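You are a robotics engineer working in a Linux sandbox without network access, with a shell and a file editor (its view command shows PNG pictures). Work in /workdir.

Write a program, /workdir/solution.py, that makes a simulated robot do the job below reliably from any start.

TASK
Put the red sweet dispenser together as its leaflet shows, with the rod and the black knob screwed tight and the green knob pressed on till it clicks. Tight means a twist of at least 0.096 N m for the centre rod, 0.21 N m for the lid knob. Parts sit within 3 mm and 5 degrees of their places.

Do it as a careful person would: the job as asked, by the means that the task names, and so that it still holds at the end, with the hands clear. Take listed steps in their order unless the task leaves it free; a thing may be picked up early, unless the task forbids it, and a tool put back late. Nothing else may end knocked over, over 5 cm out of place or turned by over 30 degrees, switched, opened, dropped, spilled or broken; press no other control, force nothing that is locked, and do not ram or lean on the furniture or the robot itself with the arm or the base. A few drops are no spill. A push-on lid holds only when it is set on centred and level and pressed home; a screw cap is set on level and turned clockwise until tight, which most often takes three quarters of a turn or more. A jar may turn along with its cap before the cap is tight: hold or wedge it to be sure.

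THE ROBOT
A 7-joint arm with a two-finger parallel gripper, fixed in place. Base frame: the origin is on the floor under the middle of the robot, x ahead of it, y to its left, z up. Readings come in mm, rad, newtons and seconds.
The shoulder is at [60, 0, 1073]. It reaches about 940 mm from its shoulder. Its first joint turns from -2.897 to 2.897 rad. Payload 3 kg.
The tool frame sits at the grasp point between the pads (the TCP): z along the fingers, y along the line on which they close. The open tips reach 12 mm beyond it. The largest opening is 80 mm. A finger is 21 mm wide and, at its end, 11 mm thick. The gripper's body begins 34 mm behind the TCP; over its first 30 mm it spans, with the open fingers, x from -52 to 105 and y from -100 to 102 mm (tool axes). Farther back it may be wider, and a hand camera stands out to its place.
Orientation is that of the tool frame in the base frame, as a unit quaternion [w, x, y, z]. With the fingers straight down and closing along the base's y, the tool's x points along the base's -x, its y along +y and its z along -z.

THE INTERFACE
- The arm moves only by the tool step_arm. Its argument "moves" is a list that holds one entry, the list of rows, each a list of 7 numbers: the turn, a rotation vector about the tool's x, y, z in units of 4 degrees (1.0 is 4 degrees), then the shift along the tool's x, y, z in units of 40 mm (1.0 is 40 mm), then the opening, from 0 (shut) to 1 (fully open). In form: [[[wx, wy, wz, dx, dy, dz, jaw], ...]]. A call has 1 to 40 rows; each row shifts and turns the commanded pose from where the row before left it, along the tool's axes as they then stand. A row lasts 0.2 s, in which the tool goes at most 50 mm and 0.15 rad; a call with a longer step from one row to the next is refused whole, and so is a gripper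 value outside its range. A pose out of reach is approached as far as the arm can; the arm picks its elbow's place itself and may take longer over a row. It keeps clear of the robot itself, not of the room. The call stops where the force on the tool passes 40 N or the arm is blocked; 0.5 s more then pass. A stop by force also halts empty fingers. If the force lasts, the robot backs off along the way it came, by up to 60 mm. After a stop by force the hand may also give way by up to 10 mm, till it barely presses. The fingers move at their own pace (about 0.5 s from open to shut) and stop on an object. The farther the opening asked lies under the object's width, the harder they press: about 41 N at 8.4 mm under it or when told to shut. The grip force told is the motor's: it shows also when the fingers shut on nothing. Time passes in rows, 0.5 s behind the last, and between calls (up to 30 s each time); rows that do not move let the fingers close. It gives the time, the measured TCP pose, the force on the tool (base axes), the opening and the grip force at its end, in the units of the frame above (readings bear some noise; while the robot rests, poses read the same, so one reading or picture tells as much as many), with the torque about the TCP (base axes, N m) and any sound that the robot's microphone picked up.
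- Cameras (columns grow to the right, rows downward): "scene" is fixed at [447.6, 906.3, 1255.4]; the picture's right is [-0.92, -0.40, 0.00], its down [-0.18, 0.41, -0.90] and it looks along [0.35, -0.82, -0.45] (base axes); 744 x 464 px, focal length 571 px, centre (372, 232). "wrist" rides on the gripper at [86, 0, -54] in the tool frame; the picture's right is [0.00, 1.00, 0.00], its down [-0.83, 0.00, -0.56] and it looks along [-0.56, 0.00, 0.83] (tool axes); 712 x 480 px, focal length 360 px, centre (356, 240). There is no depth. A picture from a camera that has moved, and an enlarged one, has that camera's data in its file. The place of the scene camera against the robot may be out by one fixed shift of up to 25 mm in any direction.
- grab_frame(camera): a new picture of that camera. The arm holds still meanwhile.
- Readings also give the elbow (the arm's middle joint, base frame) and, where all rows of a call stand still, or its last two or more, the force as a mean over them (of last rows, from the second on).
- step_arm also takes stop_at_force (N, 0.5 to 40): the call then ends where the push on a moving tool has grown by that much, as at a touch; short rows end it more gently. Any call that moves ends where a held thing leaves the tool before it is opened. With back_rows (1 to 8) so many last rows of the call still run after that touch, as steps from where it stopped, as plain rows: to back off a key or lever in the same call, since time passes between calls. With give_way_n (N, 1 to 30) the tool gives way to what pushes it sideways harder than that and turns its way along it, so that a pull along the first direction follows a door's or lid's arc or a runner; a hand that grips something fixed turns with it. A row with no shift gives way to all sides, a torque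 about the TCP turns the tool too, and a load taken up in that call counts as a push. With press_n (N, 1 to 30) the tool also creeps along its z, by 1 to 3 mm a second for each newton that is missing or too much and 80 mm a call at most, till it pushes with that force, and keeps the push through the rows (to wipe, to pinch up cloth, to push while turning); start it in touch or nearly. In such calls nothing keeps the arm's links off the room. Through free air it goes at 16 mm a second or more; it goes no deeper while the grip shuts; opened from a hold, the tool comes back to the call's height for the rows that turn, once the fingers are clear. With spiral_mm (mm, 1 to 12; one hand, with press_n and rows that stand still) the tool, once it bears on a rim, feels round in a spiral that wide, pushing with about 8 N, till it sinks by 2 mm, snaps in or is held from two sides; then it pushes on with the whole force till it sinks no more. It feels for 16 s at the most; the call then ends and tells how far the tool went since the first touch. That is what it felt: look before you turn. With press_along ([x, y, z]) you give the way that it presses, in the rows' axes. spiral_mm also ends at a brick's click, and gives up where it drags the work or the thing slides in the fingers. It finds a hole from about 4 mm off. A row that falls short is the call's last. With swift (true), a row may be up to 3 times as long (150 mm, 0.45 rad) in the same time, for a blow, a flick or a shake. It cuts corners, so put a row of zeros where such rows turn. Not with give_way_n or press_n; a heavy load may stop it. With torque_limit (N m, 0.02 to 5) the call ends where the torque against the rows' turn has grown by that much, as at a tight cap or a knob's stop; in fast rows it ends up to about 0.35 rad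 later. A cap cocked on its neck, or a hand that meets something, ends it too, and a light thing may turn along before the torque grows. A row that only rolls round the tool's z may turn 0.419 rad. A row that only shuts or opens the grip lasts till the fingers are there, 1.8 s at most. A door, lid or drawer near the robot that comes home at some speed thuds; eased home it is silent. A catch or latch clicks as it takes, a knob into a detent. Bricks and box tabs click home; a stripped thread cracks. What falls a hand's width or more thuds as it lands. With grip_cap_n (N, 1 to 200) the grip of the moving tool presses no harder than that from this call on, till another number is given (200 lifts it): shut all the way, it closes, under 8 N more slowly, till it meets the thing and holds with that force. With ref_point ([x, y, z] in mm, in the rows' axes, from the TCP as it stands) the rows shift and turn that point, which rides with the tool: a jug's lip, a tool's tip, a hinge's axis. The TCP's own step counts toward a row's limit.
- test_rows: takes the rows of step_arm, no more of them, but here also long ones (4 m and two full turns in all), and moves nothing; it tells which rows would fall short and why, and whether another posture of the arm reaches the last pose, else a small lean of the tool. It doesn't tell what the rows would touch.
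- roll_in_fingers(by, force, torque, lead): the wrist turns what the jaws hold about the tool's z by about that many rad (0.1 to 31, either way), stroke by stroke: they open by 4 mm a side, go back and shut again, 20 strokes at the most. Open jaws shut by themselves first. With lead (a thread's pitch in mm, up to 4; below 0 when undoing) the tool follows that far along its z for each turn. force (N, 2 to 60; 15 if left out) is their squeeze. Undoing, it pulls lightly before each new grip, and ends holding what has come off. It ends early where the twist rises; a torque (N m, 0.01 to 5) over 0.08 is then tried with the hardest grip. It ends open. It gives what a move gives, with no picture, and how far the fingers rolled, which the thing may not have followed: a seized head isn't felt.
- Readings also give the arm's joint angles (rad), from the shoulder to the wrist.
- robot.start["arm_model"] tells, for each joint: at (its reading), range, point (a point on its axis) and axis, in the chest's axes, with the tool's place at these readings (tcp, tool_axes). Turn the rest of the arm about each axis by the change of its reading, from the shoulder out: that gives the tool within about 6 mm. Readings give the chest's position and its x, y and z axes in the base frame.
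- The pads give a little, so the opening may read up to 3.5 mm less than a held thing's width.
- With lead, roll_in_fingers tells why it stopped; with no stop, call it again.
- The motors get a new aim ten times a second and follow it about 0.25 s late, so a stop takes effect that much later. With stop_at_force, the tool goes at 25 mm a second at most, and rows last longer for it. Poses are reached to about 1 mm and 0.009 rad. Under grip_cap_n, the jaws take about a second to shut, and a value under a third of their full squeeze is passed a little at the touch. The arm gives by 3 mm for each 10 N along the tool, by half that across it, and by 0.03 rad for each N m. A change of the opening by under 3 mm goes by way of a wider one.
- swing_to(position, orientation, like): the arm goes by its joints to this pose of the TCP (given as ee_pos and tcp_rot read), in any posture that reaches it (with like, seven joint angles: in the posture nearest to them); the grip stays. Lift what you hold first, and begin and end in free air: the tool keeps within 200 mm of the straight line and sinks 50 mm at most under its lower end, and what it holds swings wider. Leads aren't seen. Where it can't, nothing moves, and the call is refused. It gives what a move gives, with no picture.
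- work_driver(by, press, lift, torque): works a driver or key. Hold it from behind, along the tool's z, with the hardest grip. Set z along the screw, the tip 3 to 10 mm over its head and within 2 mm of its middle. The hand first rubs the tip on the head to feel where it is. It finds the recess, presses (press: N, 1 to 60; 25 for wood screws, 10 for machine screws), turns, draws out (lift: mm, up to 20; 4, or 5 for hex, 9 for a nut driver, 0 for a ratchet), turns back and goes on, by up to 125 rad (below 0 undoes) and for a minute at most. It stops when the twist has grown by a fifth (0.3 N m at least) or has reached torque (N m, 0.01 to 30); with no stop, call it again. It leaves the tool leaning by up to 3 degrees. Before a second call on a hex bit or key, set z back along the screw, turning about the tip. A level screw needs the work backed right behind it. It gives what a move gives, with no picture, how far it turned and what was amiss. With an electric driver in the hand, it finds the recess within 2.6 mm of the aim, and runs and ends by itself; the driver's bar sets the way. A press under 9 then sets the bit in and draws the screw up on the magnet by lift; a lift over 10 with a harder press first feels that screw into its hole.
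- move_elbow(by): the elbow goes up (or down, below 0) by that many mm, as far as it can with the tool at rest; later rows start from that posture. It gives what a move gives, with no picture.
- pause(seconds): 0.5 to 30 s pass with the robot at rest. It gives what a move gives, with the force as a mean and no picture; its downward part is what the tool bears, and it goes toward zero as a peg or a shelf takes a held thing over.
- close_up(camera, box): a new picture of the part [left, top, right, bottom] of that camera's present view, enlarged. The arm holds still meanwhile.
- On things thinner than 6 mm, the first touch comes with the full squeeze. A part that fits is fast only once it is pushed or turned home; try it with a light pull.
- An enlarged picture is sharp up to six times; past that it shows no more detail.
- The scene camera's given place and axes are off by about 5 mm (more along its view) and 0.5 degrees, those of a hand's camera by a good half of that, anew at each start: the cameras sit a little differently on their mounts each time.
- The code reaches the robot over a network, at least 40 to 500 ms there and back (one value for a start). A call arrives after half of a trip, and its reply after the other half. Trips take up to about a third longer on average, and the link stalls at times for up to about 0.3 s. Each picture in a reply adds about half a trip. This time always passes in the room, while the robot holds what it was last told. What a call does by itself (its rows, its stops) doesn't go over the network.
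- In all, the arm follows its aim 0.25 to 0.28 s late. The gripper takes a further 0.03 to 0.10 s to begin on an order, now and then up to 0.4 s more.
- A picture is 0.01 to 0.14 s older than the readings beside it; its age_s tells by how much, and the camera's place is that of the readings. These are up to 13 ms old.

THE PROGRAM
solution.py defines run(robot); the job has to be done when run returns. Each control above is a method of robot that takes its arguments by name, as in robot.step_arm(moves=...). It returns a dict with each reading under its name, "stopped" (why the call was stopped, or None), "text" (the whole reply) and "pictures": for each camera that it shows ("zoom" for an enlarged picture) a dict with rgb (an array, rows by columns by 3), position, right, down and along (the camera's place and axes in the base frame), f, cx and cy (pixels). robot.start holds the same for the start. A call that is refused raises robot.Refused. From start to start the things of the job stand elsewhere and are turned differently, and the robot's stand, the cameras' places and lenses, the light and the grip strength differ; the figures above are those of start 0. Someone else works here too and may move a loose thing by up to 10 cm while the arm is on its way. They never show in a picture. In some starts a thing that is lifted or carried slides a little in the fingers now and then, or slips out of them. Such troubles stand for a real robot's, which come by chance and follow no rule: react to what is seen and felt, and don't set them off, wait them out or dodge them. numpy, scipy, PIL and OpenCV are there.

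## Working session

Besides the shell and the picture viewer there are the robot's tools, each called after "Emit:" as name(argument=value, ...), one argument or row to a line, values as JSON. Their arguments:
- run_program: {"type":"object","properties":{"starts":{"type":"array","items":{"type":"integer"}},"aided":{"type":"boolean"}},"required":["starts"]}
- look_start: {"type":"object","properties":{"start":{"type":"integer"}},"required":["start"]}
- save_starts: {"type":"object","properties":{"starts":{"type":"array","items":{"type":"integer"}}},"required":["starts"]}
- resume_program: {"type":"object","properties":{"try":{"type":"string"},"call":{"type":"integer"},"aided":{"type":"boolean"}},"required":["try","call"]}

Start 0 reads:
time: 0.0
ee_pos: [409.1, 382.1, 1009.2]
tcp_rot: [0.0, 0.0, 1.0, 0.0]
force: [-0.1, -0.2, 0.0]
moment: [-0.05, -0.01, 0.01]
grip_width: 79.9
grip_force: 0.1
joint angles: [0.822, -0.016, 0.009, 2.257, 0.0, 0.901, 0.831]
elbow: [111.7, 57.0, 1391.4]
chest position: [-0.0, 0.0, 1073.1]
chest axes: [[1.0, 0.0, 0.0], [0.0, 1.0, 0.0], [0.0, 0.0, 1.0]]
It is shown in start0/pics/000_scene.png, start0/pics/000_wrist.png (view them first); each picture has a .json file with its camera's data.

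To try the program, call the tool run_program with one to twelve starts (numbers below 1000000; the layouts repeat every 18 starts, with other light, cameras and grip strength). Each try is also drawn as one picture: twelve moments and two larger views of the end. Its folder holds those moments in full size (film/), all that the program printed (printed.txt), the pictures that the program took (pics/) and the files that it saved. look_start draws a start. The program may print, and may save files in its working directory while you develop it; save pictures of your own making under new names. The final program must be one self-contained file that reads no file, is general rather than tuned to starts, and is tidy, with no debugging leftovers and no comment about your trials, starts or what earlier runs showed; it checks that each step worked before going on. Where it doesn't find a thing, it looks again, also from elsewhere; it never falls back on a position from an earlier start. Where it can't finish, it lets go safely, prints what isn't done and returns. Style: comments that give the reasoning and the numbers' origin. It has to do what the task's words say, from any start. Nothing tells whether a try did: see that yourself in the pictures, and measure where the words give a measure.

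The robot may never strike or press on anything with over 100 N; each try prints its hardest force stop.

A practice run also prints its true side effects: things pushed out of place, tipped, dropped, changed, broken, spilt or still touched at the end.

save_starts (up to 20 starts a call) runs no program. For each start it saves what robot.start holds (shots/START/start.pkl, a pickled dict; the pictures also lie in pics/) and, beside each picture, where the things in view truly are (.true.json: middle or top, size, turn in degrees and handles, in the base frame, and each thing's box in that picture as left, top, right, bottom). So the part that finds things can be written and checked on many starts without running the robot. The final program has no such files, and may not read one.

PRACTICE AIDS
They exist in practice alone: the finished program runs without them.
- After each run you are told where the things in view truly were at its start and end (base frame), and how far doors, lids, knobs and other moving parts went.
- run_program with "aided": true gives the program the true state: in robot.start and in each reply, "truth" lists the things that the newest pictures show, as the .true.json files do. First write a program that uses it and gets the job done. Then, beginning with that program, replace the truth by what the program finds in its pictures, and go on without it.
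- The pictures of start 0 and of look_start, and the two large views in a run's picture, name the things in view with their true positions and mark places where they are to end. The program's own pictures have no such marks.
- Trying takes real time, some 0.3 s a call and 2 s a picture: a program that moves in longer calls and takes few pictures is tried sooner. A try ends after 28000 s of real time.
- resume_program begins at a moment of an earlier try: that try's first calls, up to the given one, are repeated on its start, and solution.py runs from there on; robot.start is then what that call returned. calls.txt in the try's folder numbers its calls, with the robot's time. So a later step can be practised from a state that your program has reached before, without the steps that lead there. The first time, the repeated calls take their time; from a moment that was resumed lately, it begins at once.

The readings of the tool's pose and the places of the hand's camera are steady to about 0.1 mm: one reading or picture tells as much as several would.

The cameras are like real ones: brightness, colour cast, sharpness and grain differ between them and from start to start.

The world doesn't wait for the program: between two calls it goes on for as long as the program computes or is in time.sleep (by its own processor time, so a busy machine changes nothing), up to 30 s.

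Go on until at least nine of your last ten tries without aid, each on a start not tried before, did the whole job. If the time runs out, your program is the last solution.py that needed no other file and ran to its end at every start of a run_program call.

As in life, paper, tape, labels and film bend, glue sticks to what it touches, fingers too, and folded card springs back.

```bash
cd /workdir; ls -laR . | head -50; cat start0/pics/*.json; nproc; free -g; python3 -c "import cv2, scipy, numpy; print(cv2.__version__, scipy.__version__, numpy.__version__)"
```

```text
.:
total 16
drwxr-xr-x  4 agent agent 4096 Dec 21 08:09 .
drwxr-xr-x 22 root  root  4096 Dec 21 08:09 ..
drwxr-xr-x  2 agent agent 4096 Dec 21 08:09 pics
drwxr-xr-x  3 agent agent 4096 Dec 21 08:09 start0

./pics:
total 8
drwxr-xr-x 2 agent agent 4096 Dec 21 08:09 .
drwxr-xr-x 4 agent agent 4096 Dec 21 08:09 ..

./start0:
total 12
drwxr-xr-x 3 agent agent 4096 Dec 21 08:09 .
drwxr-xr-x 4 agent agent 4096 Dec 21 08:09 ..
drwxr-xr-x 2 agent agent 4096 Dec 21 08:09 pics

./start0/pics:
total 836
drwxr-xr-x 2 agent agent   4096 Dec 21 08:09 .
drwxr-xr-x 3 agent agent   4096 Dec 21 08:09 ..
-rw-r--r-- 1 agent agent    197 Jan  1  1970 000_scene.json
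-rw-r--r-- 1 agent agent 468026 Jan  1  1970 000_scene.png
-rw-r--r-- 1 agent agent    195 Jan  1  1970 000_wrist.json
-rw-r--r-- 1 agent agent 366954 Jan  1  1970 000_wrist.png
{"position": [447.6, 906.3, 1255.4], "right": [-0.9183, -0.3959, 0.0], "down": [-0.1765, 0.4095, -0.8951], "along": [0.3543, -0.8219, -0.4459], "f": 571.3, "cx": 372.0, "cy": 232.0, "age_s": 0.099}{"position": [322.1, 382.7, 1062.6], "right": [-0.0003, 1.0, -0.0003], "down": [0.8268, 0.0004, 0.5625], "along": [0.5625, -0.0001, -0.8268], "f": 360.1, "cx": 356.0, "cy": 240.0, "age_s": 0.084}2
               total        used        free      shared  buff/cache   available
Mem:               3           0           3           0           0           3
Swap:              0           0           0
4.12.0 1.16.1 2.3.5
```

View /workdir/start0/pics/000_scene.png

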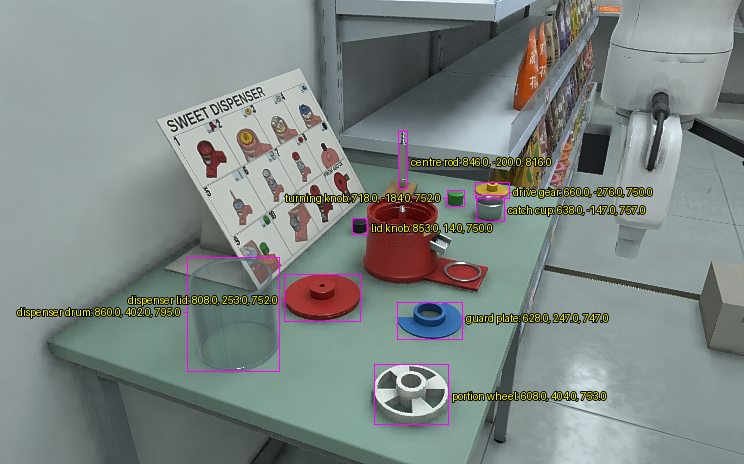

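View /workdir/start0/pics/000_wrist.png

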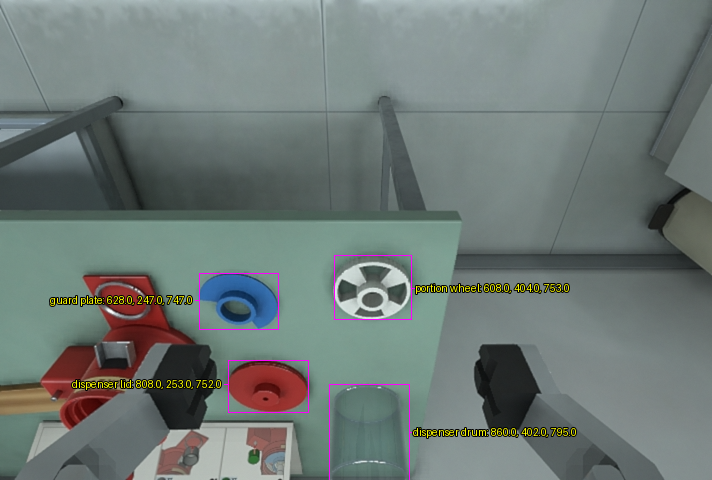

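Emit:
save_starts(
  starts=[0,1,2,3,4,5,6,7,8,9,10,11,12,13,14,15,16,17],
)

```text
shots/0: start.pkl, pics/000_scene.true.json, pics/000_wrist.true.json
shots/1: start.pkl, pics/000_scene.true.json, pics/000_wrist.true.json
shots/2: start.pkl, pics/000_scene.true.json, pics/000_wrist.true.json
shots/3: start.pkl, pics/000_scene.true.json, pics/000_wrist.true.json
shots/4: start.pkl, pics/000_scene.true.json, pics/000_wrist.true.json
shots/5: start.pkl, pics/000_scene.true.json, pics/000_wrist.true.json
shots/6: start.pkl, pics/000_scene.true.json, pics/000_wrist.true.json
shots/7: start.pkl, pics/000_scene.true.json, pics/000_wrist.true.json
shots/8: start.pkl, pics/000_scene.true.json, pics/000_wrist.true.json
shots/9: start.pkl, pics/000_scene.true.json, pics/000_wrist.true.json
shots/10: start.pkl, pics/000_scene.true.json, pics/000_wrist.true.json
shots/11: start.pkl, pics/000_scene.true.json, pics/000_wrist.true.json
shots/12: start.pkl, pics/000_scene.true.json, pics/000_wrist.true.json
shots/13: start.pkl, pics/000_scene.true.json, pics/000_wrist.true.json
shots/14: start.pkl, pics/000_scene.true.json, pics/000_wrist.true.json
shots/15: start.pkl, pics/000_scene.true.json, pics/000_wrist.true.json
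shots/16: start.pkl, pics/000_scene.true.json, pics/000_wrist.true.json
shots/17: start.pkl, pics/000_scene.true.json, pics/000_wrist.true.json
```

```bash
cd /workdir; cat > solution.py <<'E'
import numpy as np
def run(robot):
    print({k:v for k,v in robot.start.items() if k!='pictures'})
    r=robot.close_up(camera='scene', box=[150,60,380,290])
    print(r['text'])
    r=robot.close_up(camera='scene', box=[160,100,280,200])
    r=robot.close_up(camera='scene', box=[250,80,370,180])
    r=robot.close_up(camera='scene', box=[190,170,310,290])
    r=robot.close_up(camera='scene', box=[260,140,380,240])
    r=robot.close_up(camera='scene', box=[345,170,515,300])
    r=robot.close_up(camera='scene', box=[360,120,520,230])
E
```

```text
(no output)
```

Emit:
run_program(
  starts=[0],
  aided=true,
)

```text
start 0: the program ran to its end; ended at 3 s after 7 calls; force stops 0; side effects: none; picture: runs/002_start0/film.png
truly, at the start (base frame, mm): drive gear middle [660.0, -276.0, 750.0], turned -153.0 degrees; portion wheel middle [608.0, 404.0, 753.0], turned -157.0 degrees; guard plate middle [628.0, 247.0, 747.0], turned -129.0 degrees; dispenser drum middle [860.0, 402.0, 795.0], turned -66.0 degrees; dispenser lid middle [808.0, 253.0, 752.0], turned -90.0 degrees; catch cup middle [638.0, -147.0, 757.0], turned -160.0 degrees; centre rod middle [846.0, -200.0, 816.0], turned -83.0 degrees; lid knob middle [853.0, 14.0, 750.0], turned -159.0 degrees; turning knob middle [718.0, -184.0, 752.0], turned -17.0 degrees
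truly, at the end (base frame, mm): drive gear middle [660.0, -276.0, 750.0], turned -153.0 degrees; portion wheel middle [608.0, 404.0, 753.0], turned -157.0 degrees; guard plate middle [628.0, 247.0, 747.0], turned -129.0 degrees; dispenser drum middle [860.0, 402.0, 795.0], turned -66.0 degrees; dispenser lid middle [808.0, 253.0, 752.0], turned -90.0 degrees; catch cup middle [638.0, -147.0, 757.0], turned -160.0 degrees; centre rod middle [846.0, -200.0, 816.0], turned -83.0 degrees; lid knob middle [853.0, 14.0, 750.0], turned -159.0 degrees; turning knob middle [718.0, -184.0, 752.0], turned -17.0 degrees
, [0.0, 0.0, 1.0]]', 'time': 0.0, 'ee_pos': [409.1, 382.1, 1009.2], 'tcp_rot': [0.0, 0.0, 1.0, 0.0], 'force': [-0.1, -0.2, 0.0], 'moment': [-0.05, -0.01, 0.01], 'grip_width': 79.9, 'grip_force': 0.1, 'joint angles': [0.822, -0.016, 0.009, 2.257, 0.0, 0.901, 0.831], 'elbow': [111.7, 57.0, 1391.4], 'chest position': [-0.0, 0.0, 1073.1], 'chest axes': [[1.0, 0.0, 0.0], [0.0, 1.0, 0.0], [0.0, 0.0, 1.0]], 'truth': [{'name': 'drive gear', 'centre': [660.0, -276.0, 750.0], 'size': [76.0, 76.0, 20.0], 'yaw': -153.0, 'tilt': 0, 'foot_top_z': [740.0, 760.0]}, {'name': 'portion wheel', 'centre': [608.0, 404.0, 753.0], 'size': [90.0, 90.0, 26.0], 'yaw': -157.0, 'tilt': 0, 'foot_top_z': [740.0, 766.0]}, {'name': 'guard plate', 'centre': [628.0, 247.0, 747.0], 'size': [95.0, 72.0, 15.0], 'yaw': -129.0, 'tilt': 0, 'foot_top_z': [740.0, 755.0]}, {'name': 'dispenser drum', 'centre': [860.0, 402.0, 795.0], 'size': [108.0, 108.0, 110.0], 'yaw': -66.0, 'tilt': 0, 'foot_top_z': [740.0, 850.0]}, {'name': 'dispenser lid', 'centre': [808.0, 253.0, 752.0], 'size': [118.0, 118.0, 24.0], 'yaw': -90.0, 'tilt': 0, 'foot_top_z': [740.0, 764.0]}, {'name': 'catch cup', 'centre': [638.0, -147.0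, 757.0], 'size': [55.0, 54.0, 34.0], 'yaw': -160.0, 'tilt': 0, 'foot_top_z': [740.0, 774.0]}, {'name': 'centre rod', 'centre': [846.0, -200.0, 816.0], 'size': [18.0, 18.0, 128.0], 'yaw': -83.0, 'tilt': 0, 'foot_top_z': [752.0, 879.0]}, {'name': 'lid knob', 'centre': [853.0, 14.0, 750.0], 'size': [30.0, 30.0, 20.0], 'yaw': -159.0, 'tilt': 0, 'foot_top_z': [740.0, 760.0]}, {'name': 'turning knob', 'centre': [718.0, -184.0, 752.0], 'size': [34.0, 34.0, 24.0], 'yaw': -17.0, 'tilt': 0, 'foot_top_z': [740.0, 764.0]}], 'arm_model': {'at': [0.8224, -0.01588, 0.0082, 2.25758, 0.00035, 0.89989, 0.83025], 'range': [[-2.86234, 2.86234], [-1.72788, 1.72788], [-2.86234, 2.86234], [0.10472, 3.03687], [-2.86234, 2.86234], [-0.57596, 3.12414], [-3.64774, 2.07694]], 'point': [[60.0, 0.0, 0.0], [60.0, 0.0, 0.0], [56.6, -3.7, 316.0], [112.2, 57.2, 317.3], [349.7, 317.1, 143.2], [349.7, 317.1, 143.2], [409.1, 382.1, 36.2]], 'axis': [[0.0, 0.0, 1.0], [-0.7328, 0.6805, 0.0], [-0.0108, -0.0117, 0.9999], [-0.7383, 0.6745, -0.0001], [0.5284, 0.5783, -0.6216], [-0.7382, 0.6746, 0.0001], [0.0, 0.0002, -1.0]], 'slides': [False, False, False, False, False, False, False], 'tcp': [409.1, 382.1, -63.8], 'tool_axes': [[-1.0, -0.0002, 0.0], [-0.0002, 1.0, 0.0002], [0.0, 0.0002, -1.0]]}}
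2.02 times; it has an f, cx and cy of its own
```

```bash
cd /workdir; ls -R runs | head -50; cat runs/002_start0/printed.txt | head -c 2500; cat shots/0/pics/000_scene.true.json
```

```text
runs:
002_start0

runs/002_start0:
calls.txt
film
film.png
pics
printed.txt
solution.py

runs/002_start0/film:
00_0s.png
01_0s.png
02_0s.png
03_0s.png
04_0s.png
05_0s.png
06_3s.png
07_3s.png
08_3s.png
09_3s.png
10_3s.png
11_3s.png

runs/002_start0/pics:
000_scene.json
000_scene.png
000_wrist.json
000_wrist.png
001_zoom.json
001_zoom.png
002_zoom.json
002_zoom.png
003_zoom.json
003_zoom.png
004_zoom.json
004_zoom.png
005_zoom.json
005_zoom.png
006_zoom.json
006_zoom.png
007_zoom.json
007_zoom.png
{'stopped': None, 'text': 'time: 0.0\nee_pos: [409.1, 382.1, 1009.2]\ntcp_rot: [0.0, 0.0, 1.0, 0.0]\nforce: [-0.1, -0.2, 0.0]\nmoment: [-0.05, -0.01, 0.01]\ngrip_width: 79.9\ngrip_force: 0.1\njoint angles: [0.822, -0.016, 0.009, 2.257, 0.0, 0.901, 0.831]\nelbow: [111.7, 57.0, 1391.4]\nchest position: [-0.0, 0.0, 1073.1]\nchest axes: [[1.0, 0.0, 0.0], [0.0, 1.0, 0.0], [0.0, 0.0, 1.0]]', 'time': 0.0, 'ee_pos': [409.1, 382.1, 1009.2], 'tcp_rot': [0.0, 0.0, 1.0, 0.0], 'force': [-0.1, -0.2, 0.0], 'moment': [-0.05, -0.01, 0.01], 'grip_width': 79.9, 'grip_force': 0.1, 'joint angles': [0.822, -0.016, 0.009, 2.257, 0.0, 0.901, 0.831], 'elbow': [111.7, 57.0, 1391.4], 'chest position': [-0.0, 0.0, 1073.1], 'chest axes': [[1.0, 0.0, 0.0], [0.0, 1.0, 0.0], [0.0, 0.0, 1.0]], 'truth': [{'name': 'drive gear', 'centre': [660.0, -276.0, 750.0], 'size': [76.0, 76.0, 20.0], 'yaw': -153.0, 'tilt': 0, 'foot_top_z': [740.0, 760.0]}, {'name': 'portion wheel', 'centre': [608.0, 404.0, 753.0], 'size': [90.0, 90.0, 26.0], 'yaw': -157.0, 'tilt': 0, 'foot_top_z': [740.0, 766.0]}, {'name': 'guard plate', 'centre': [628.0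, 247.0, 747.0], 'size': [95.0, 72.0, 15.0], 'yaw': -129.0, 'tilt': 0, 'foot_top_z': [740.0, 755.0]}, {'name': 'dispenser drum', 'centre': [860.0, 402.0, 795.0], 'size': [108.0, 108.0, 110.0], 'yaw': -66.0, 'tilt': 0, 'foot_top_z': [740.0, 850.0]}, {'name': 'dispenser lid', 'centre': [808.0, 253.0, 752.0], 'size': [118.0, 118.0, 24.0], 'yaw': -90.0, 'tilt': 0, 'foot_top_z': [740.0, 764.0]}, {'name': 'catch cup', 'centre': [638.0, -147.0, 757.0], 'size': [55.0, 54.0, 34.0], 'yaw': -160.0, 'tilt': 0, 'foot_top_z': [740.0, 774.0]}, {'name': 'centre rod', 'centre': [846.0, -200.0, 816.0], 'size': [18.0, 18.0, 128.0], 'yaw': -83.0, 'tilt': 0, 'foot_top_z': [752.0, 879.0]}, {'name': 'lid knob', 'centre': [853.0, 14.0, 750.0], 'size': [30.0, 30.0, 20.0], 'yaw': -159.0, 'tilt': 0, 'foot_top_z': [740.0, 760.0]}, {'name': 'turning knob', 'centre': [718.0, -184.0, 752.0], 'size': [34.0, 34.0, 24.0], 'yaw': -17.0, 'tilt': 0, 'foot_top_z': [740.0, 764.0]}], 'arm_model': {'at': [0.8224, -0.01588, 0.0082, 2.25758, 0.00035, 0.89989, 0.83025], 'range': [[-2.86234, 2.86234], [-1.72788, 1.72788], [-2.86234, 2.86234], [0.10472, 3.03687], [-2.86234, 2.86234], [-0.57596, 3.12414], [-3.64774, 2.07694]], 'point': [[60.0, 0.0, 0.0], [60.0, 0.0, 0.0], [56.6, -3.7, 316.0], [112.2, 57.2, 317.3], [349.7, 317.1, 143.2], [349.7, 317.1, 143.2], [409.1, 382.1, 36.2]], 'axis': [[0.0, 0.0, 1.0], [-0.7328{"time_s": 0.0, "things": [{"name": "drive gear", "centre": [660.0, -276.0, 750.0], "size": [76.0, 76.0, 20.0], "yaw": -153.0, "tilt": 0, "foot_top_z": [740.0, 760.0], "box": [475, 182, 509, 198]}, {"name": "portion wheel", "centre": [608.0, 404.0, 753.0], "size": [90.0, 90.0, 26.0], "yaw": -157.0, "tilt": 0, "foot_top_z": [740.0, 766.0], "box": [374, 364, 448, 424]}, {"name": "guard plate", "centre": [628.0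, 247.0, 747.0], "size": [95.0, 72.0, 15.0], "yaw": -129.0, "tilt": 0, "foot_top_z": [740.0, 755.0], "box": [397, 302, 462, 339]}, {"name": "dispenser drum", "centre": [860.0, 402.0, 795.0], "size": [108.0, 108.0, 110.0], "yaw": -66.0, "tilt": 0, "foot_top_z": [740.0, 850.0], "box": [187, 257, 279, 371]}, {"name": "dispenser lid", "centre": [808.0, 253.0, 752.0], "size": [118.0, 118.0, 24.0], "yaw": -90.0, "tilt": 0, "foot_top_z": [740.0, 764.0], "box": [284, 274, 360, 321]}, {"name": "catch cup", "centre": [638.0, -147.0, 757.0], "size": [55.0, 54.0, 34.0], "yaw": -160.0, "tilt": 0, "foot_top_z": [740.0, 774.0], "box": [476, 195, 504, 221]}, {"name": "centre rod", "centre": [846.0, -200.0, 816.0], "size": [18.0, 18.0, 128.0], "yaw": -83.0, "tilt": 0, "foot_top_z": [752.0, 879.0], "box": [398, 131, 407, 188]}, {"name": "lid knob", "centre": [853.0, 14.0, 750.0], "size": [30.0, 30.0, 20.0], "yaw": -159.0, "tilt": 0, "foot_top_z": [740.0, 760.0], "box": [352, 218, 367, 234]}, {"name": "turning knob", "centre": [718.0, -184.0, 752.0], "size": [34.0, 34.0, 24.0], "yaw": -17.0, "tilt": 0, "foot_top_z": [740.0, 764.0], "box": [447, 190, 464, 206]}]}
```

View /workdir/runs/002_start0/pics/001_zoom.png

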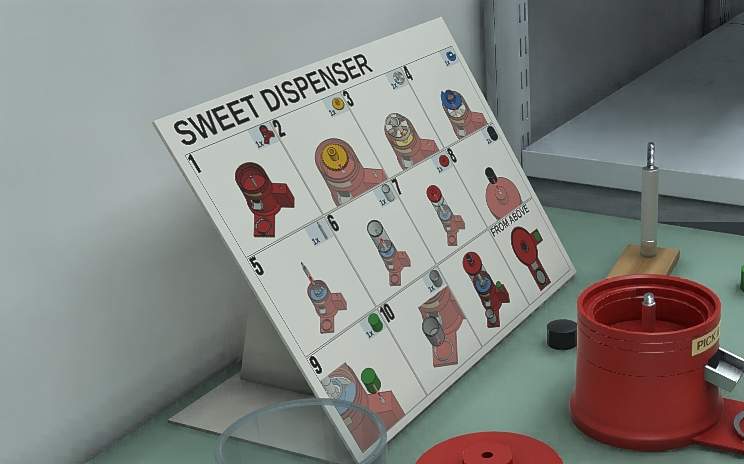

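View /workdir/runs/002_start0/pics/006_zoom.png

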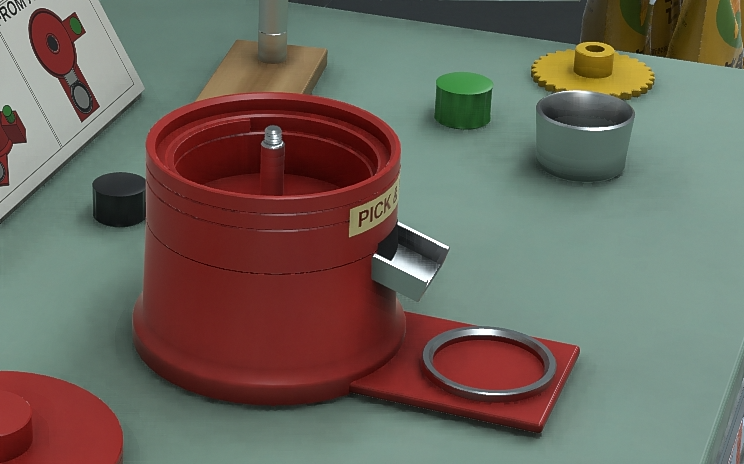

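View /workdir/runs/002_start0/film.png

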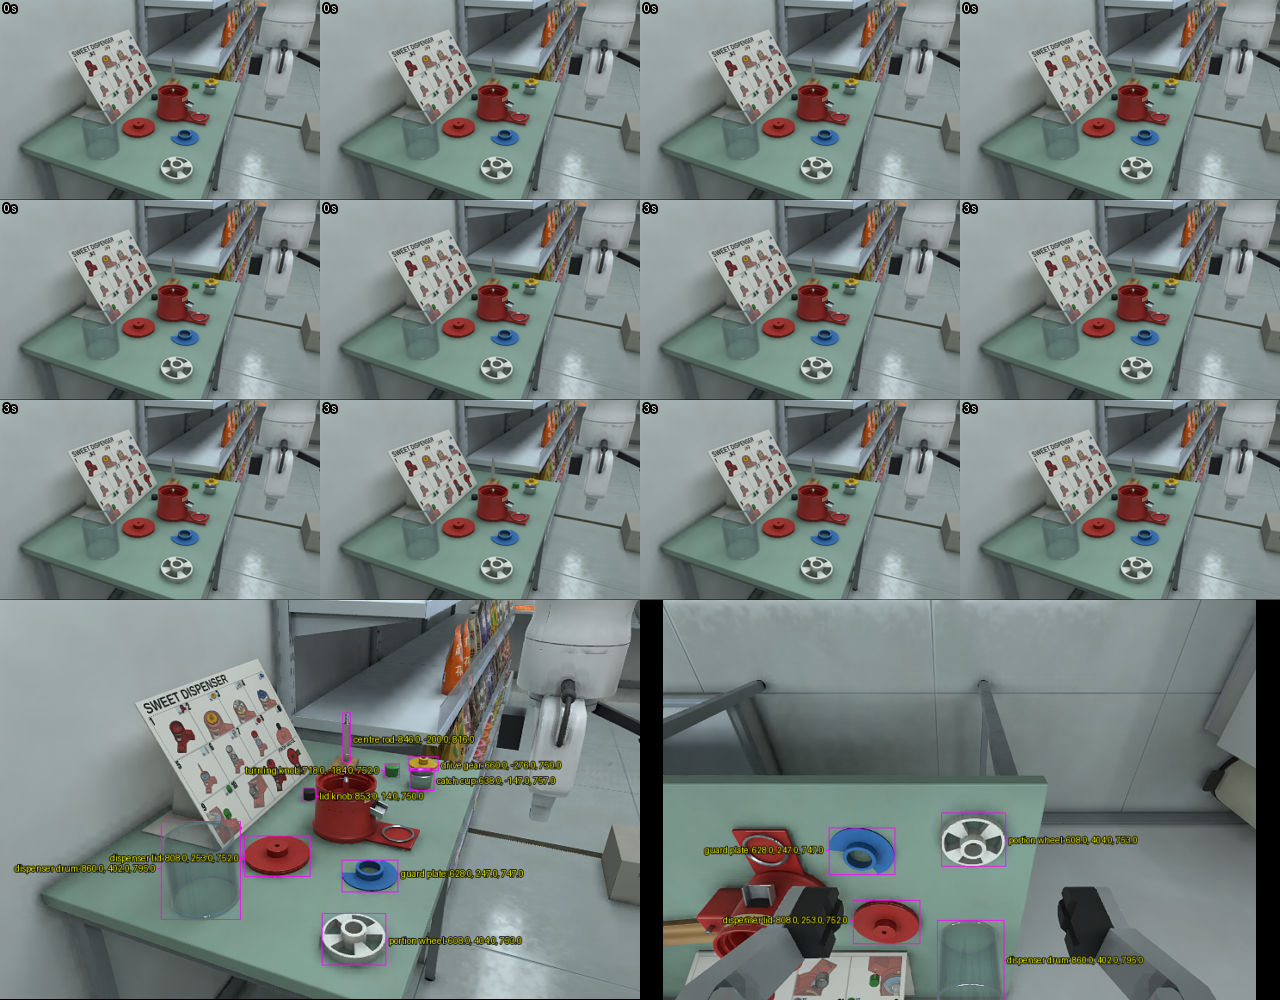

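```bash
cd /workdir; mkdir -p my; cat > my/mont.py <<'E'
import pickle, numpy as np, cv2, json
for cam in ['scene','wrist']:
    for part in range(2):
        ims=[]
        for s in range(part*9,part*9+9):
            d=pickle.load(open(f'shots/{s}/start.pkl','rb'))
            im=d['pictures'][cam]['rgb'][:,:,::-1].copy()
            im=cv2.resize(im,(620,390),interpolation=cv2.INTER_AREA)
            cv2.putText(im,str(s),(5,25),0,0.9,(0,255,255),2)
            ims.append(im)
        cv2.imwrite(f'my/m_{cam}{part}.png',np.vstack([np.hstack(ims[i*3:i*3+3]) for i in range(3)]))
for s in range(18):
    d=pickle.load(open(f'shots/{s}/start.pkl','rb'))
    t=json.load(open(f'shots/{s}/pics/000_scene.true.json'))['things']
    sc=d['pictures']['scene'];w=d['pictures']['wrist']
    print(s,d['ee_pos'],d['tcp_rot'],d['chest position'],sc['position'],sc['f'],sc['rgb'].shape,w['position'],w['f'],w['rgb'].shape)
    print('   ',' '.join(f"{x['name'].split()[-1]}:{[int(v) for v in x['centre']]}{[int(v) for v in x['size']]}" for x in t))
E
python3 my/mont.py
```

```text
0 [409.1, 382.1, 1009.2] [0.0, 0.0, 1.0, 0.0] [-0.0, 0.0, 1073.1] [ 447.6  906.3 1255.4] 571.3 (464, 744, 3) [ 322.1  382.7 1062.6] 360.1 (480, 712, 3)
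    gear:[660, -276, 750][76, 76, 20] wheel:[608, 404, 753][90, 90, 26] plate:[628, 247, 747][95, 72, 15] drum:[860, 402, 795][108, 108, 110] lid:[808, 253, 752][118, 118, 24] cup:[638, -147, 757][55, 54, 34] rod:[846, -200, 816][18, 18, 128] knob:[853, 14, 750][30, 30, 20] knob:[718, -184, 752][34, 34, 24]
1 [462.9, -69.4, 1025.2] [0.0, 0.0, 1.0, 0.0] [0.0, 0.2, 1072.9] [ 343.3  925.6 1177.2] 605.9 (464, 744, 3) [ 377.1  -69.7 1078.7] 360.1 (480, 712, 3)
    gear:[592, -215, 750][76, 76, 20] wheel:[565, 394, 753][90, 90, 26] plate:[489, 240, 747][95, 72, 15] drum:[834, 360, 795][108, 108, 110] lid:[653, 223, 752][118, 118, 24] cup:[474, -155, 757][55, 54, 34] rod:[712, -238, 816][18, 18, 128] knob:[706, -330, 750][30, 30, 20] knob:[646, -322, 752][34, 34, 24] base:[594, 31, 795][180, 210, 111] board:[699, -182, 754][170, 60, 28]
2 [-0.3, 388.6, 1100.6] [0.0, 0.0, 1.0, 0.0] [0.1, -0.1, 1072.9] [ 598.  -334.9 1245.2] 608.0 (464, 744, 3) [ -87.   389.  1154.2] 360.1 (480, 712, 3)
    gear:[484, 304, 750][76, 76, 20] wheel:[133, 743, 753][90, 90, 26] plate:[174, 586, 747][95, 72, 15] drum:[243, 834, 795][108, 108, 110] lid:[312, 690, 752][118, 118, 24] cup:[589, 243, 757][55, 54, 34] rod:[660, 298, 816][18, 18, 128] knob:[665, 399, 750][30, 30, 20] knob:[562, 489, 752][34, 34, 24]
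3 [410.2, -197.1, 1055.6] [0.0, -0.001, 1.0, 0.0] [-0.2, 0.0, 1073.1] [ 911.5  463.5 1110.6] 628.6 (464, 744, 3) [ 324.2 -196.6 1109. ] 360.1 (480, 712, 3)
    gear:[314, -445, 750][76, 76, 20] wheel:[625, -34, 753][90, 90, 26] plate:[540, -131, 747][95, 72, 15] drum:[834, -241, 795][108, 108, 110] lid:[641, -220, 752][118, 118, 24] cup:[217, -506, 757][55, 54, 34] rod:[396, -644, 816][18, 18, 128] knob:[304, -575, 750][30, 30, 20] knob:[325, -703, 752][34, 34, 24] base:[477, -363, 795][180, 210, 111]
4 [545.1, -33.0, 1115.2] [0.0, 0.0, 1.0, 0.0] [0.0, -0.0, 1073.0] [-362.1  283.3 1222.5] 637.4 (464, 744, 3) [ 459.7  -32.9 1168.7] 360.1 (480, 712, 3)
    gear:[626, 84, 750][76, 76, 20] wheel:[280, 399, 753][90, 90, 26] plate:[387, 285, 747][95, 72, 15] drum:[373, 528, 795][108, 108, 110] lid:[477, 399, 752][118, 118, 24] cup:[705, -64, 757][55, 54, 34] rod:[781, 114, 816][18, 18, 128] knob:[537, 47, 750][30, 30, 20] knob:[867, 31, 752][34, 34, 24] base:[504, 194, 795][180, 210, 111]
5 [102.4, 495.2, 1080.7] [0.0, 0.0, 1.0, 0.0] [0.0, -0.0, 1073.0] [ 587.2 -318.9 1200.3] 560.2 (464, 744, 3) [  16.3  496.1 1134.1] 360.1 (480, 712, 3)
    gear:[427, 327, 750][76, 76, 20] wheel:[34, 653, 753][90, 90, 26] plate:[142, 560, 747][95, 72, 15] drum:[139, 800, 795][108, 108, 110] lid:[256, 687, 752][118, 118, 24] cup:[545, 300, 757][55, 54, 34] rod:[585, 407, 816][18, 18, 128] knob:[515, 375, 750][30, 30, 20] knob:[544, 199, 752][34, 34, 24] base:[327, 513, 795][180, 210, 111]
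6 [398.6, 180.0, 1027.3] [0.0, 0.0, 1.0, 0.0] [0.1, -0.1, 1073.1] [-607.7  482.3 1066.7] 637.4 (464, 744, 3) [ 312.7  180.2 1081.2] 360.1 (480, 712, 3)
    gear:[387, 346, 750][76, 76, 20] wheel:[42, 650, 753][90, 90, 26] plate:[149, 567, 747][95, 72, 15] drum:[144, 789, 795][108, 108, 110] lid:[277, 704, 752][118, 118, 24] cup:[495, 262, 757][55, 54, 34] rod:[649, 359, 816][18, 18, 128] knob:[698, 383, 750][30, 30, 20] knob:[394, 651, 752][34, 34, 24] board:[605, 397, 754][170, 60, 28] base:[327, 513, 795][180, 210, 111]
7 [327.9, 449.7, 1073.2] [0.0, 0.0, 1.0, 0.0] [0.0, -0.2, 1073.0] [-877.9  643.8 1192.6] 637.4 (464, 744, 3) [ 242.2  449.9 1126.9] 360.1 (480, 712, 3)
    gear:[494, 283, 750][76, 76, 20] wheel:[105, 698, 753][90, 90, 26] plate:[197, 577, 747][95, 72, 15] drum:[262, 853, 795][108, 108, 110] lid:[348, 723, 752][118, 118, 24] cup:[575, 194, 757][55, 54, 34] rod:[676, 357, 816][18, 18, 128] knob:[567, 352, 750][30, 30, 20] knob:[750, 416, 752][34, 34, 24] base:[398, 513, 795][180, 210, 111]
8 [130.7, 455.9, 1088.4] [0.0, 0.0, 1.0, 0.0] [-0.2, 0.0, 1073.0] [-526.5  444.4 1234.6] 637.4 (464, 744, 3) [  44.4  456.8 1141.7] 360.1 (480, 712, 3)
    gear:[429, 242, 750][76, 76, 20] wheel:[113, 646, 753][90, 90, 26] plate:[198, 495, 747][95, 72, 15] drum:[260, 767, 795][108, 108, 110] lid:[306, 604, 752][118, 118, 24] cup:[489, 159, 757][55, 54, 34] rod:[593, 253, 816][18, 18, 128] knob:[619, 361, 750][30, 30, 20] knob:[701, 336, 752][34, 34, 24] base:[363, 407, 795][180, 210, 111]
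9 [418.3, -245.8, 1050.1] [0.0, 0.0, 1.0, 0.0] [-0.2, -0.2, 1072.9] [  52.1  858.7 1204.7] 637.4 (464, 744, 3) [ 332.3 -246.6 1103.8] 360.1 (480, 712, 3)
    gear:[535, -133, 750][76, 76, 20] wheel:[463, 399, 753][90, 90, 26] plate:[452, 246, 747][95, 72, 15] drum:[762, 428, 795][108, 108, 110] lid:[656, 283, 752][118, 118, 24] cup:[433, -96, 757][55, 54, 34] rod:[633, -213, 816][18, 18, 128] knob:[552, -231, 750][30, 30, 20] knob:[706, -166, 752][34, 34, 24] board:[633, -155, 754][170, 60, 28]
10 [375.4, 307.5, 1078.4] [0.0, 0.0, 1.0, 0.0] [-0.1, -0.1, 1073.0] [-383.7  735.4 1281.3] 637.4 (464, 744, 3) [ 289.9  307.1 1132. ] 360.1 (480, 712, 3)
    gear:[491, 299, 750][76, 76, 20] wheel:[233, 724, 753][90, 90, 26] plate:[253, 540, 747][95, 72, 15] drum:[345, 834, 795][108, 108, 110] lid:[357, 644, 752][118, 118, 24] cup:[538, 194, 757][55, 54, 34] rod:[667, 304, 816][18, 18, 128] knob:[626, 169, 750][30, 30, 20] knob:[479, 148, 752][34, 34, 24] base:[398, 442, 795][180, 210, 111] board:[633, 351, 754][170, 60, 28]
11 [396.8, 270.1, 1012.2] [0.0, 0.0, 1.0, 0.0] [-0.0, 0.1, 1073.1] [-428.7  789.1 1283.9] 545.9 (464, 744, 3) [ 311.3  270.5 1065.5] 360.1 (480, 712, 3)
    gear:[430, 307, 750][76, 76, 20] wheel:[53, 629, 753][90, 90, 26] plate:[113, 494, 747][95, 72, 15] drum:[152, 732, 795][108, 108, 110] lid:[275, 641, 752][118, 118, 24] cup:[503, 111, 757][55, 54, 34] rod:[664, 357, 816][18, 18, 128] knob:[464, 515, 750][30, 30, 20] knob:[518, 474, 752][34, 34, 24] base:[327, 442, 795][180, 210, 111] board:[610, 377, 754][170, 60, 28]
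12 [310.3, 465.8, 1092.3] [0.0, 0.0, 1.0, 0.0] [0.1, -0.1, 1073.0] [-474.5  898.4 1131.8] 637.4 (464, 744, 3) [ 224.4  466.1 1146. ] 360.1 (480, 712, 3)
    gear:[488, 376, 750][76, 76, 20] wheel:[46, 669, 753][90, 90, 26] plate:[160, 568, 747][95, 72, 15] drum:[186, 822, 795][108, 108, 110] lid:[282, 719, 752][118, 118, 24] cup:[543, 283, 757][55, 54, 34] rod:[635, 385, 816][18, 18, 128] knob:[470, 202, 750][30, 30, 20] knob:[240, 377, 752][34, 34, 24] base:[327, 513, 795][180, 210, 111] leaflet:[564, 684, 873][420, 193, 265] board:[591, 423, 754][170, 60, 28]
13 [463.4, 241.4, 1058.4] [0.0, 0.0, 1.0, 0.0] [0.0, -0.1, 1073.0] [-838.9  752.5 1213. ] 637.4 (464, 744, 3) [ 377.8  241.  1111.9] 360.1 (480, 712, 3)
    gear:[461, 367, 750][76, 76, 20] wheel:[104, 682, 753][90, 90, 26] plate:[215, 623, 747][95, 72, 15] drum:[233, 853, 795][108, 108, 110] lid:[300, 708, 752][118, 118, 24] cup:[530, 160, 757][55, 54, 34] rod:[654, 309, 816][18, 18, 128] knob:[635, 417, 750][30, 30, 20] knob:[307, 386, 752][34, 34, 24] board:[620, 357, 754][170, 60, 28] base:[398, 513, 795][180, 210, 111]
14 [361.8, -275.4, 1033.4] [0.0, 0.0, 1.0, 0.0] [-0.1, 0.1, 1073.1] [-234.4  924.5 1116.8] 637.4 (464, 744, 3) [ 274.8 -275.1 1086.8] 360.1 (480, 712, 3)
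    gear:[600, -141, 750][76, 76, 20] wheel:[571, 358, 753][90, 90, 26] plate:[609, 202, 747][95, 72, 15] drum:[808, 353, 795][108, 108, 110] lid:[763, 200, 752][118, 118, 24] cup:[649, -246, 757][55, 54, 34] rod:[743, -288, 816][18, 18, 128] knob:[793, 77, 750][30, 30, 20] knob:[824, -230, 752][34, 34, 24]
15 [65.4, 527.2, 1095.5] [0.0, 0.0, 1.0, 0.0] [0.1, 0.0, 1073.1] [ 369.9 -360.6 1113.1] 600.5 (464, 744, 3) [ -20.3  526.5 1149. ] 360.1 (480, 712, 3)
    gear:[405, 225, 750][76, 76, 20] wheel:[-15, 694, 753][90, 90, 26] plate:[118, 607, 747][95, 72, 15] drum:[88, 808, 795][108, 108, 110] lid:[206, 715, 752][118, 118, 24] cup:[290, 303, 757][55, 54, 34] rod:[533, 369, 816][18, 18, 128] knob:[555, 336, 756][30, 30, 20] knob:[465, 495, 764][34, 34, 24] base:[257, 513, 795][180, 210, 111]
16 [81.5, 455.9, 1008.6] [0.0, 0.0, 1.0, 0.0] [0.1, 0.0, 1073.1] [-510.8  875.6 1208.8] 544.6 (464, 744, 3) [  -5.3  455.9 1062. ] 360.1 (480, 712, 3)
    gear:[438, 429, 750][76, 76, 20] wheel:[-27, 757, 753][90, 90, 26] plate:[149, 630, 747][95, 72, 15] drum:[122, 817, 795][108, 108, 110] lid:[251, 750, 752][118, 118, 24] cup:[484, 336, 757][55, 54, 34] rod:[578, 459, 816][18, 18, 128] knob:[564, 412, 756][30, 30, 20] knob:[301, 329, 752][34, 34, 24] base:[292, 548, 795][180, 210, 111]
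17 [405.4, -266.8, 1045.1] [0.0, 0.0, 1.0, 0.0] [-0.0, -0.1, 1073.2] [-377.4 -263.  1156.1] 637.4 (464, 744, 3) [ 318.8 -266.  1098.4] 360.1 (480, 712, 3)
    gear:[213, -408, 750][76, 76, 20] wheel:[713, 46, 753][90, 90, 26] plate:[624, -28, 747][95, 72, 15] drum:[807, -95, 795][108, 108, 110] lid:[715, -216, 752][118, 118, 24] cup:[417, -512, 757][55, 54, 34] rod:[283, -514, 816][18, 18, 128] knob:[396, -181, 750][30, 30, 20] knob:[344, -582, 752][34, 34, 24] base:[513, -257, 795][180, 210, 111] board:[317, -466, 754][170, 60, 28] leaflet:[736, -450, 873][420, 193, 265]
```

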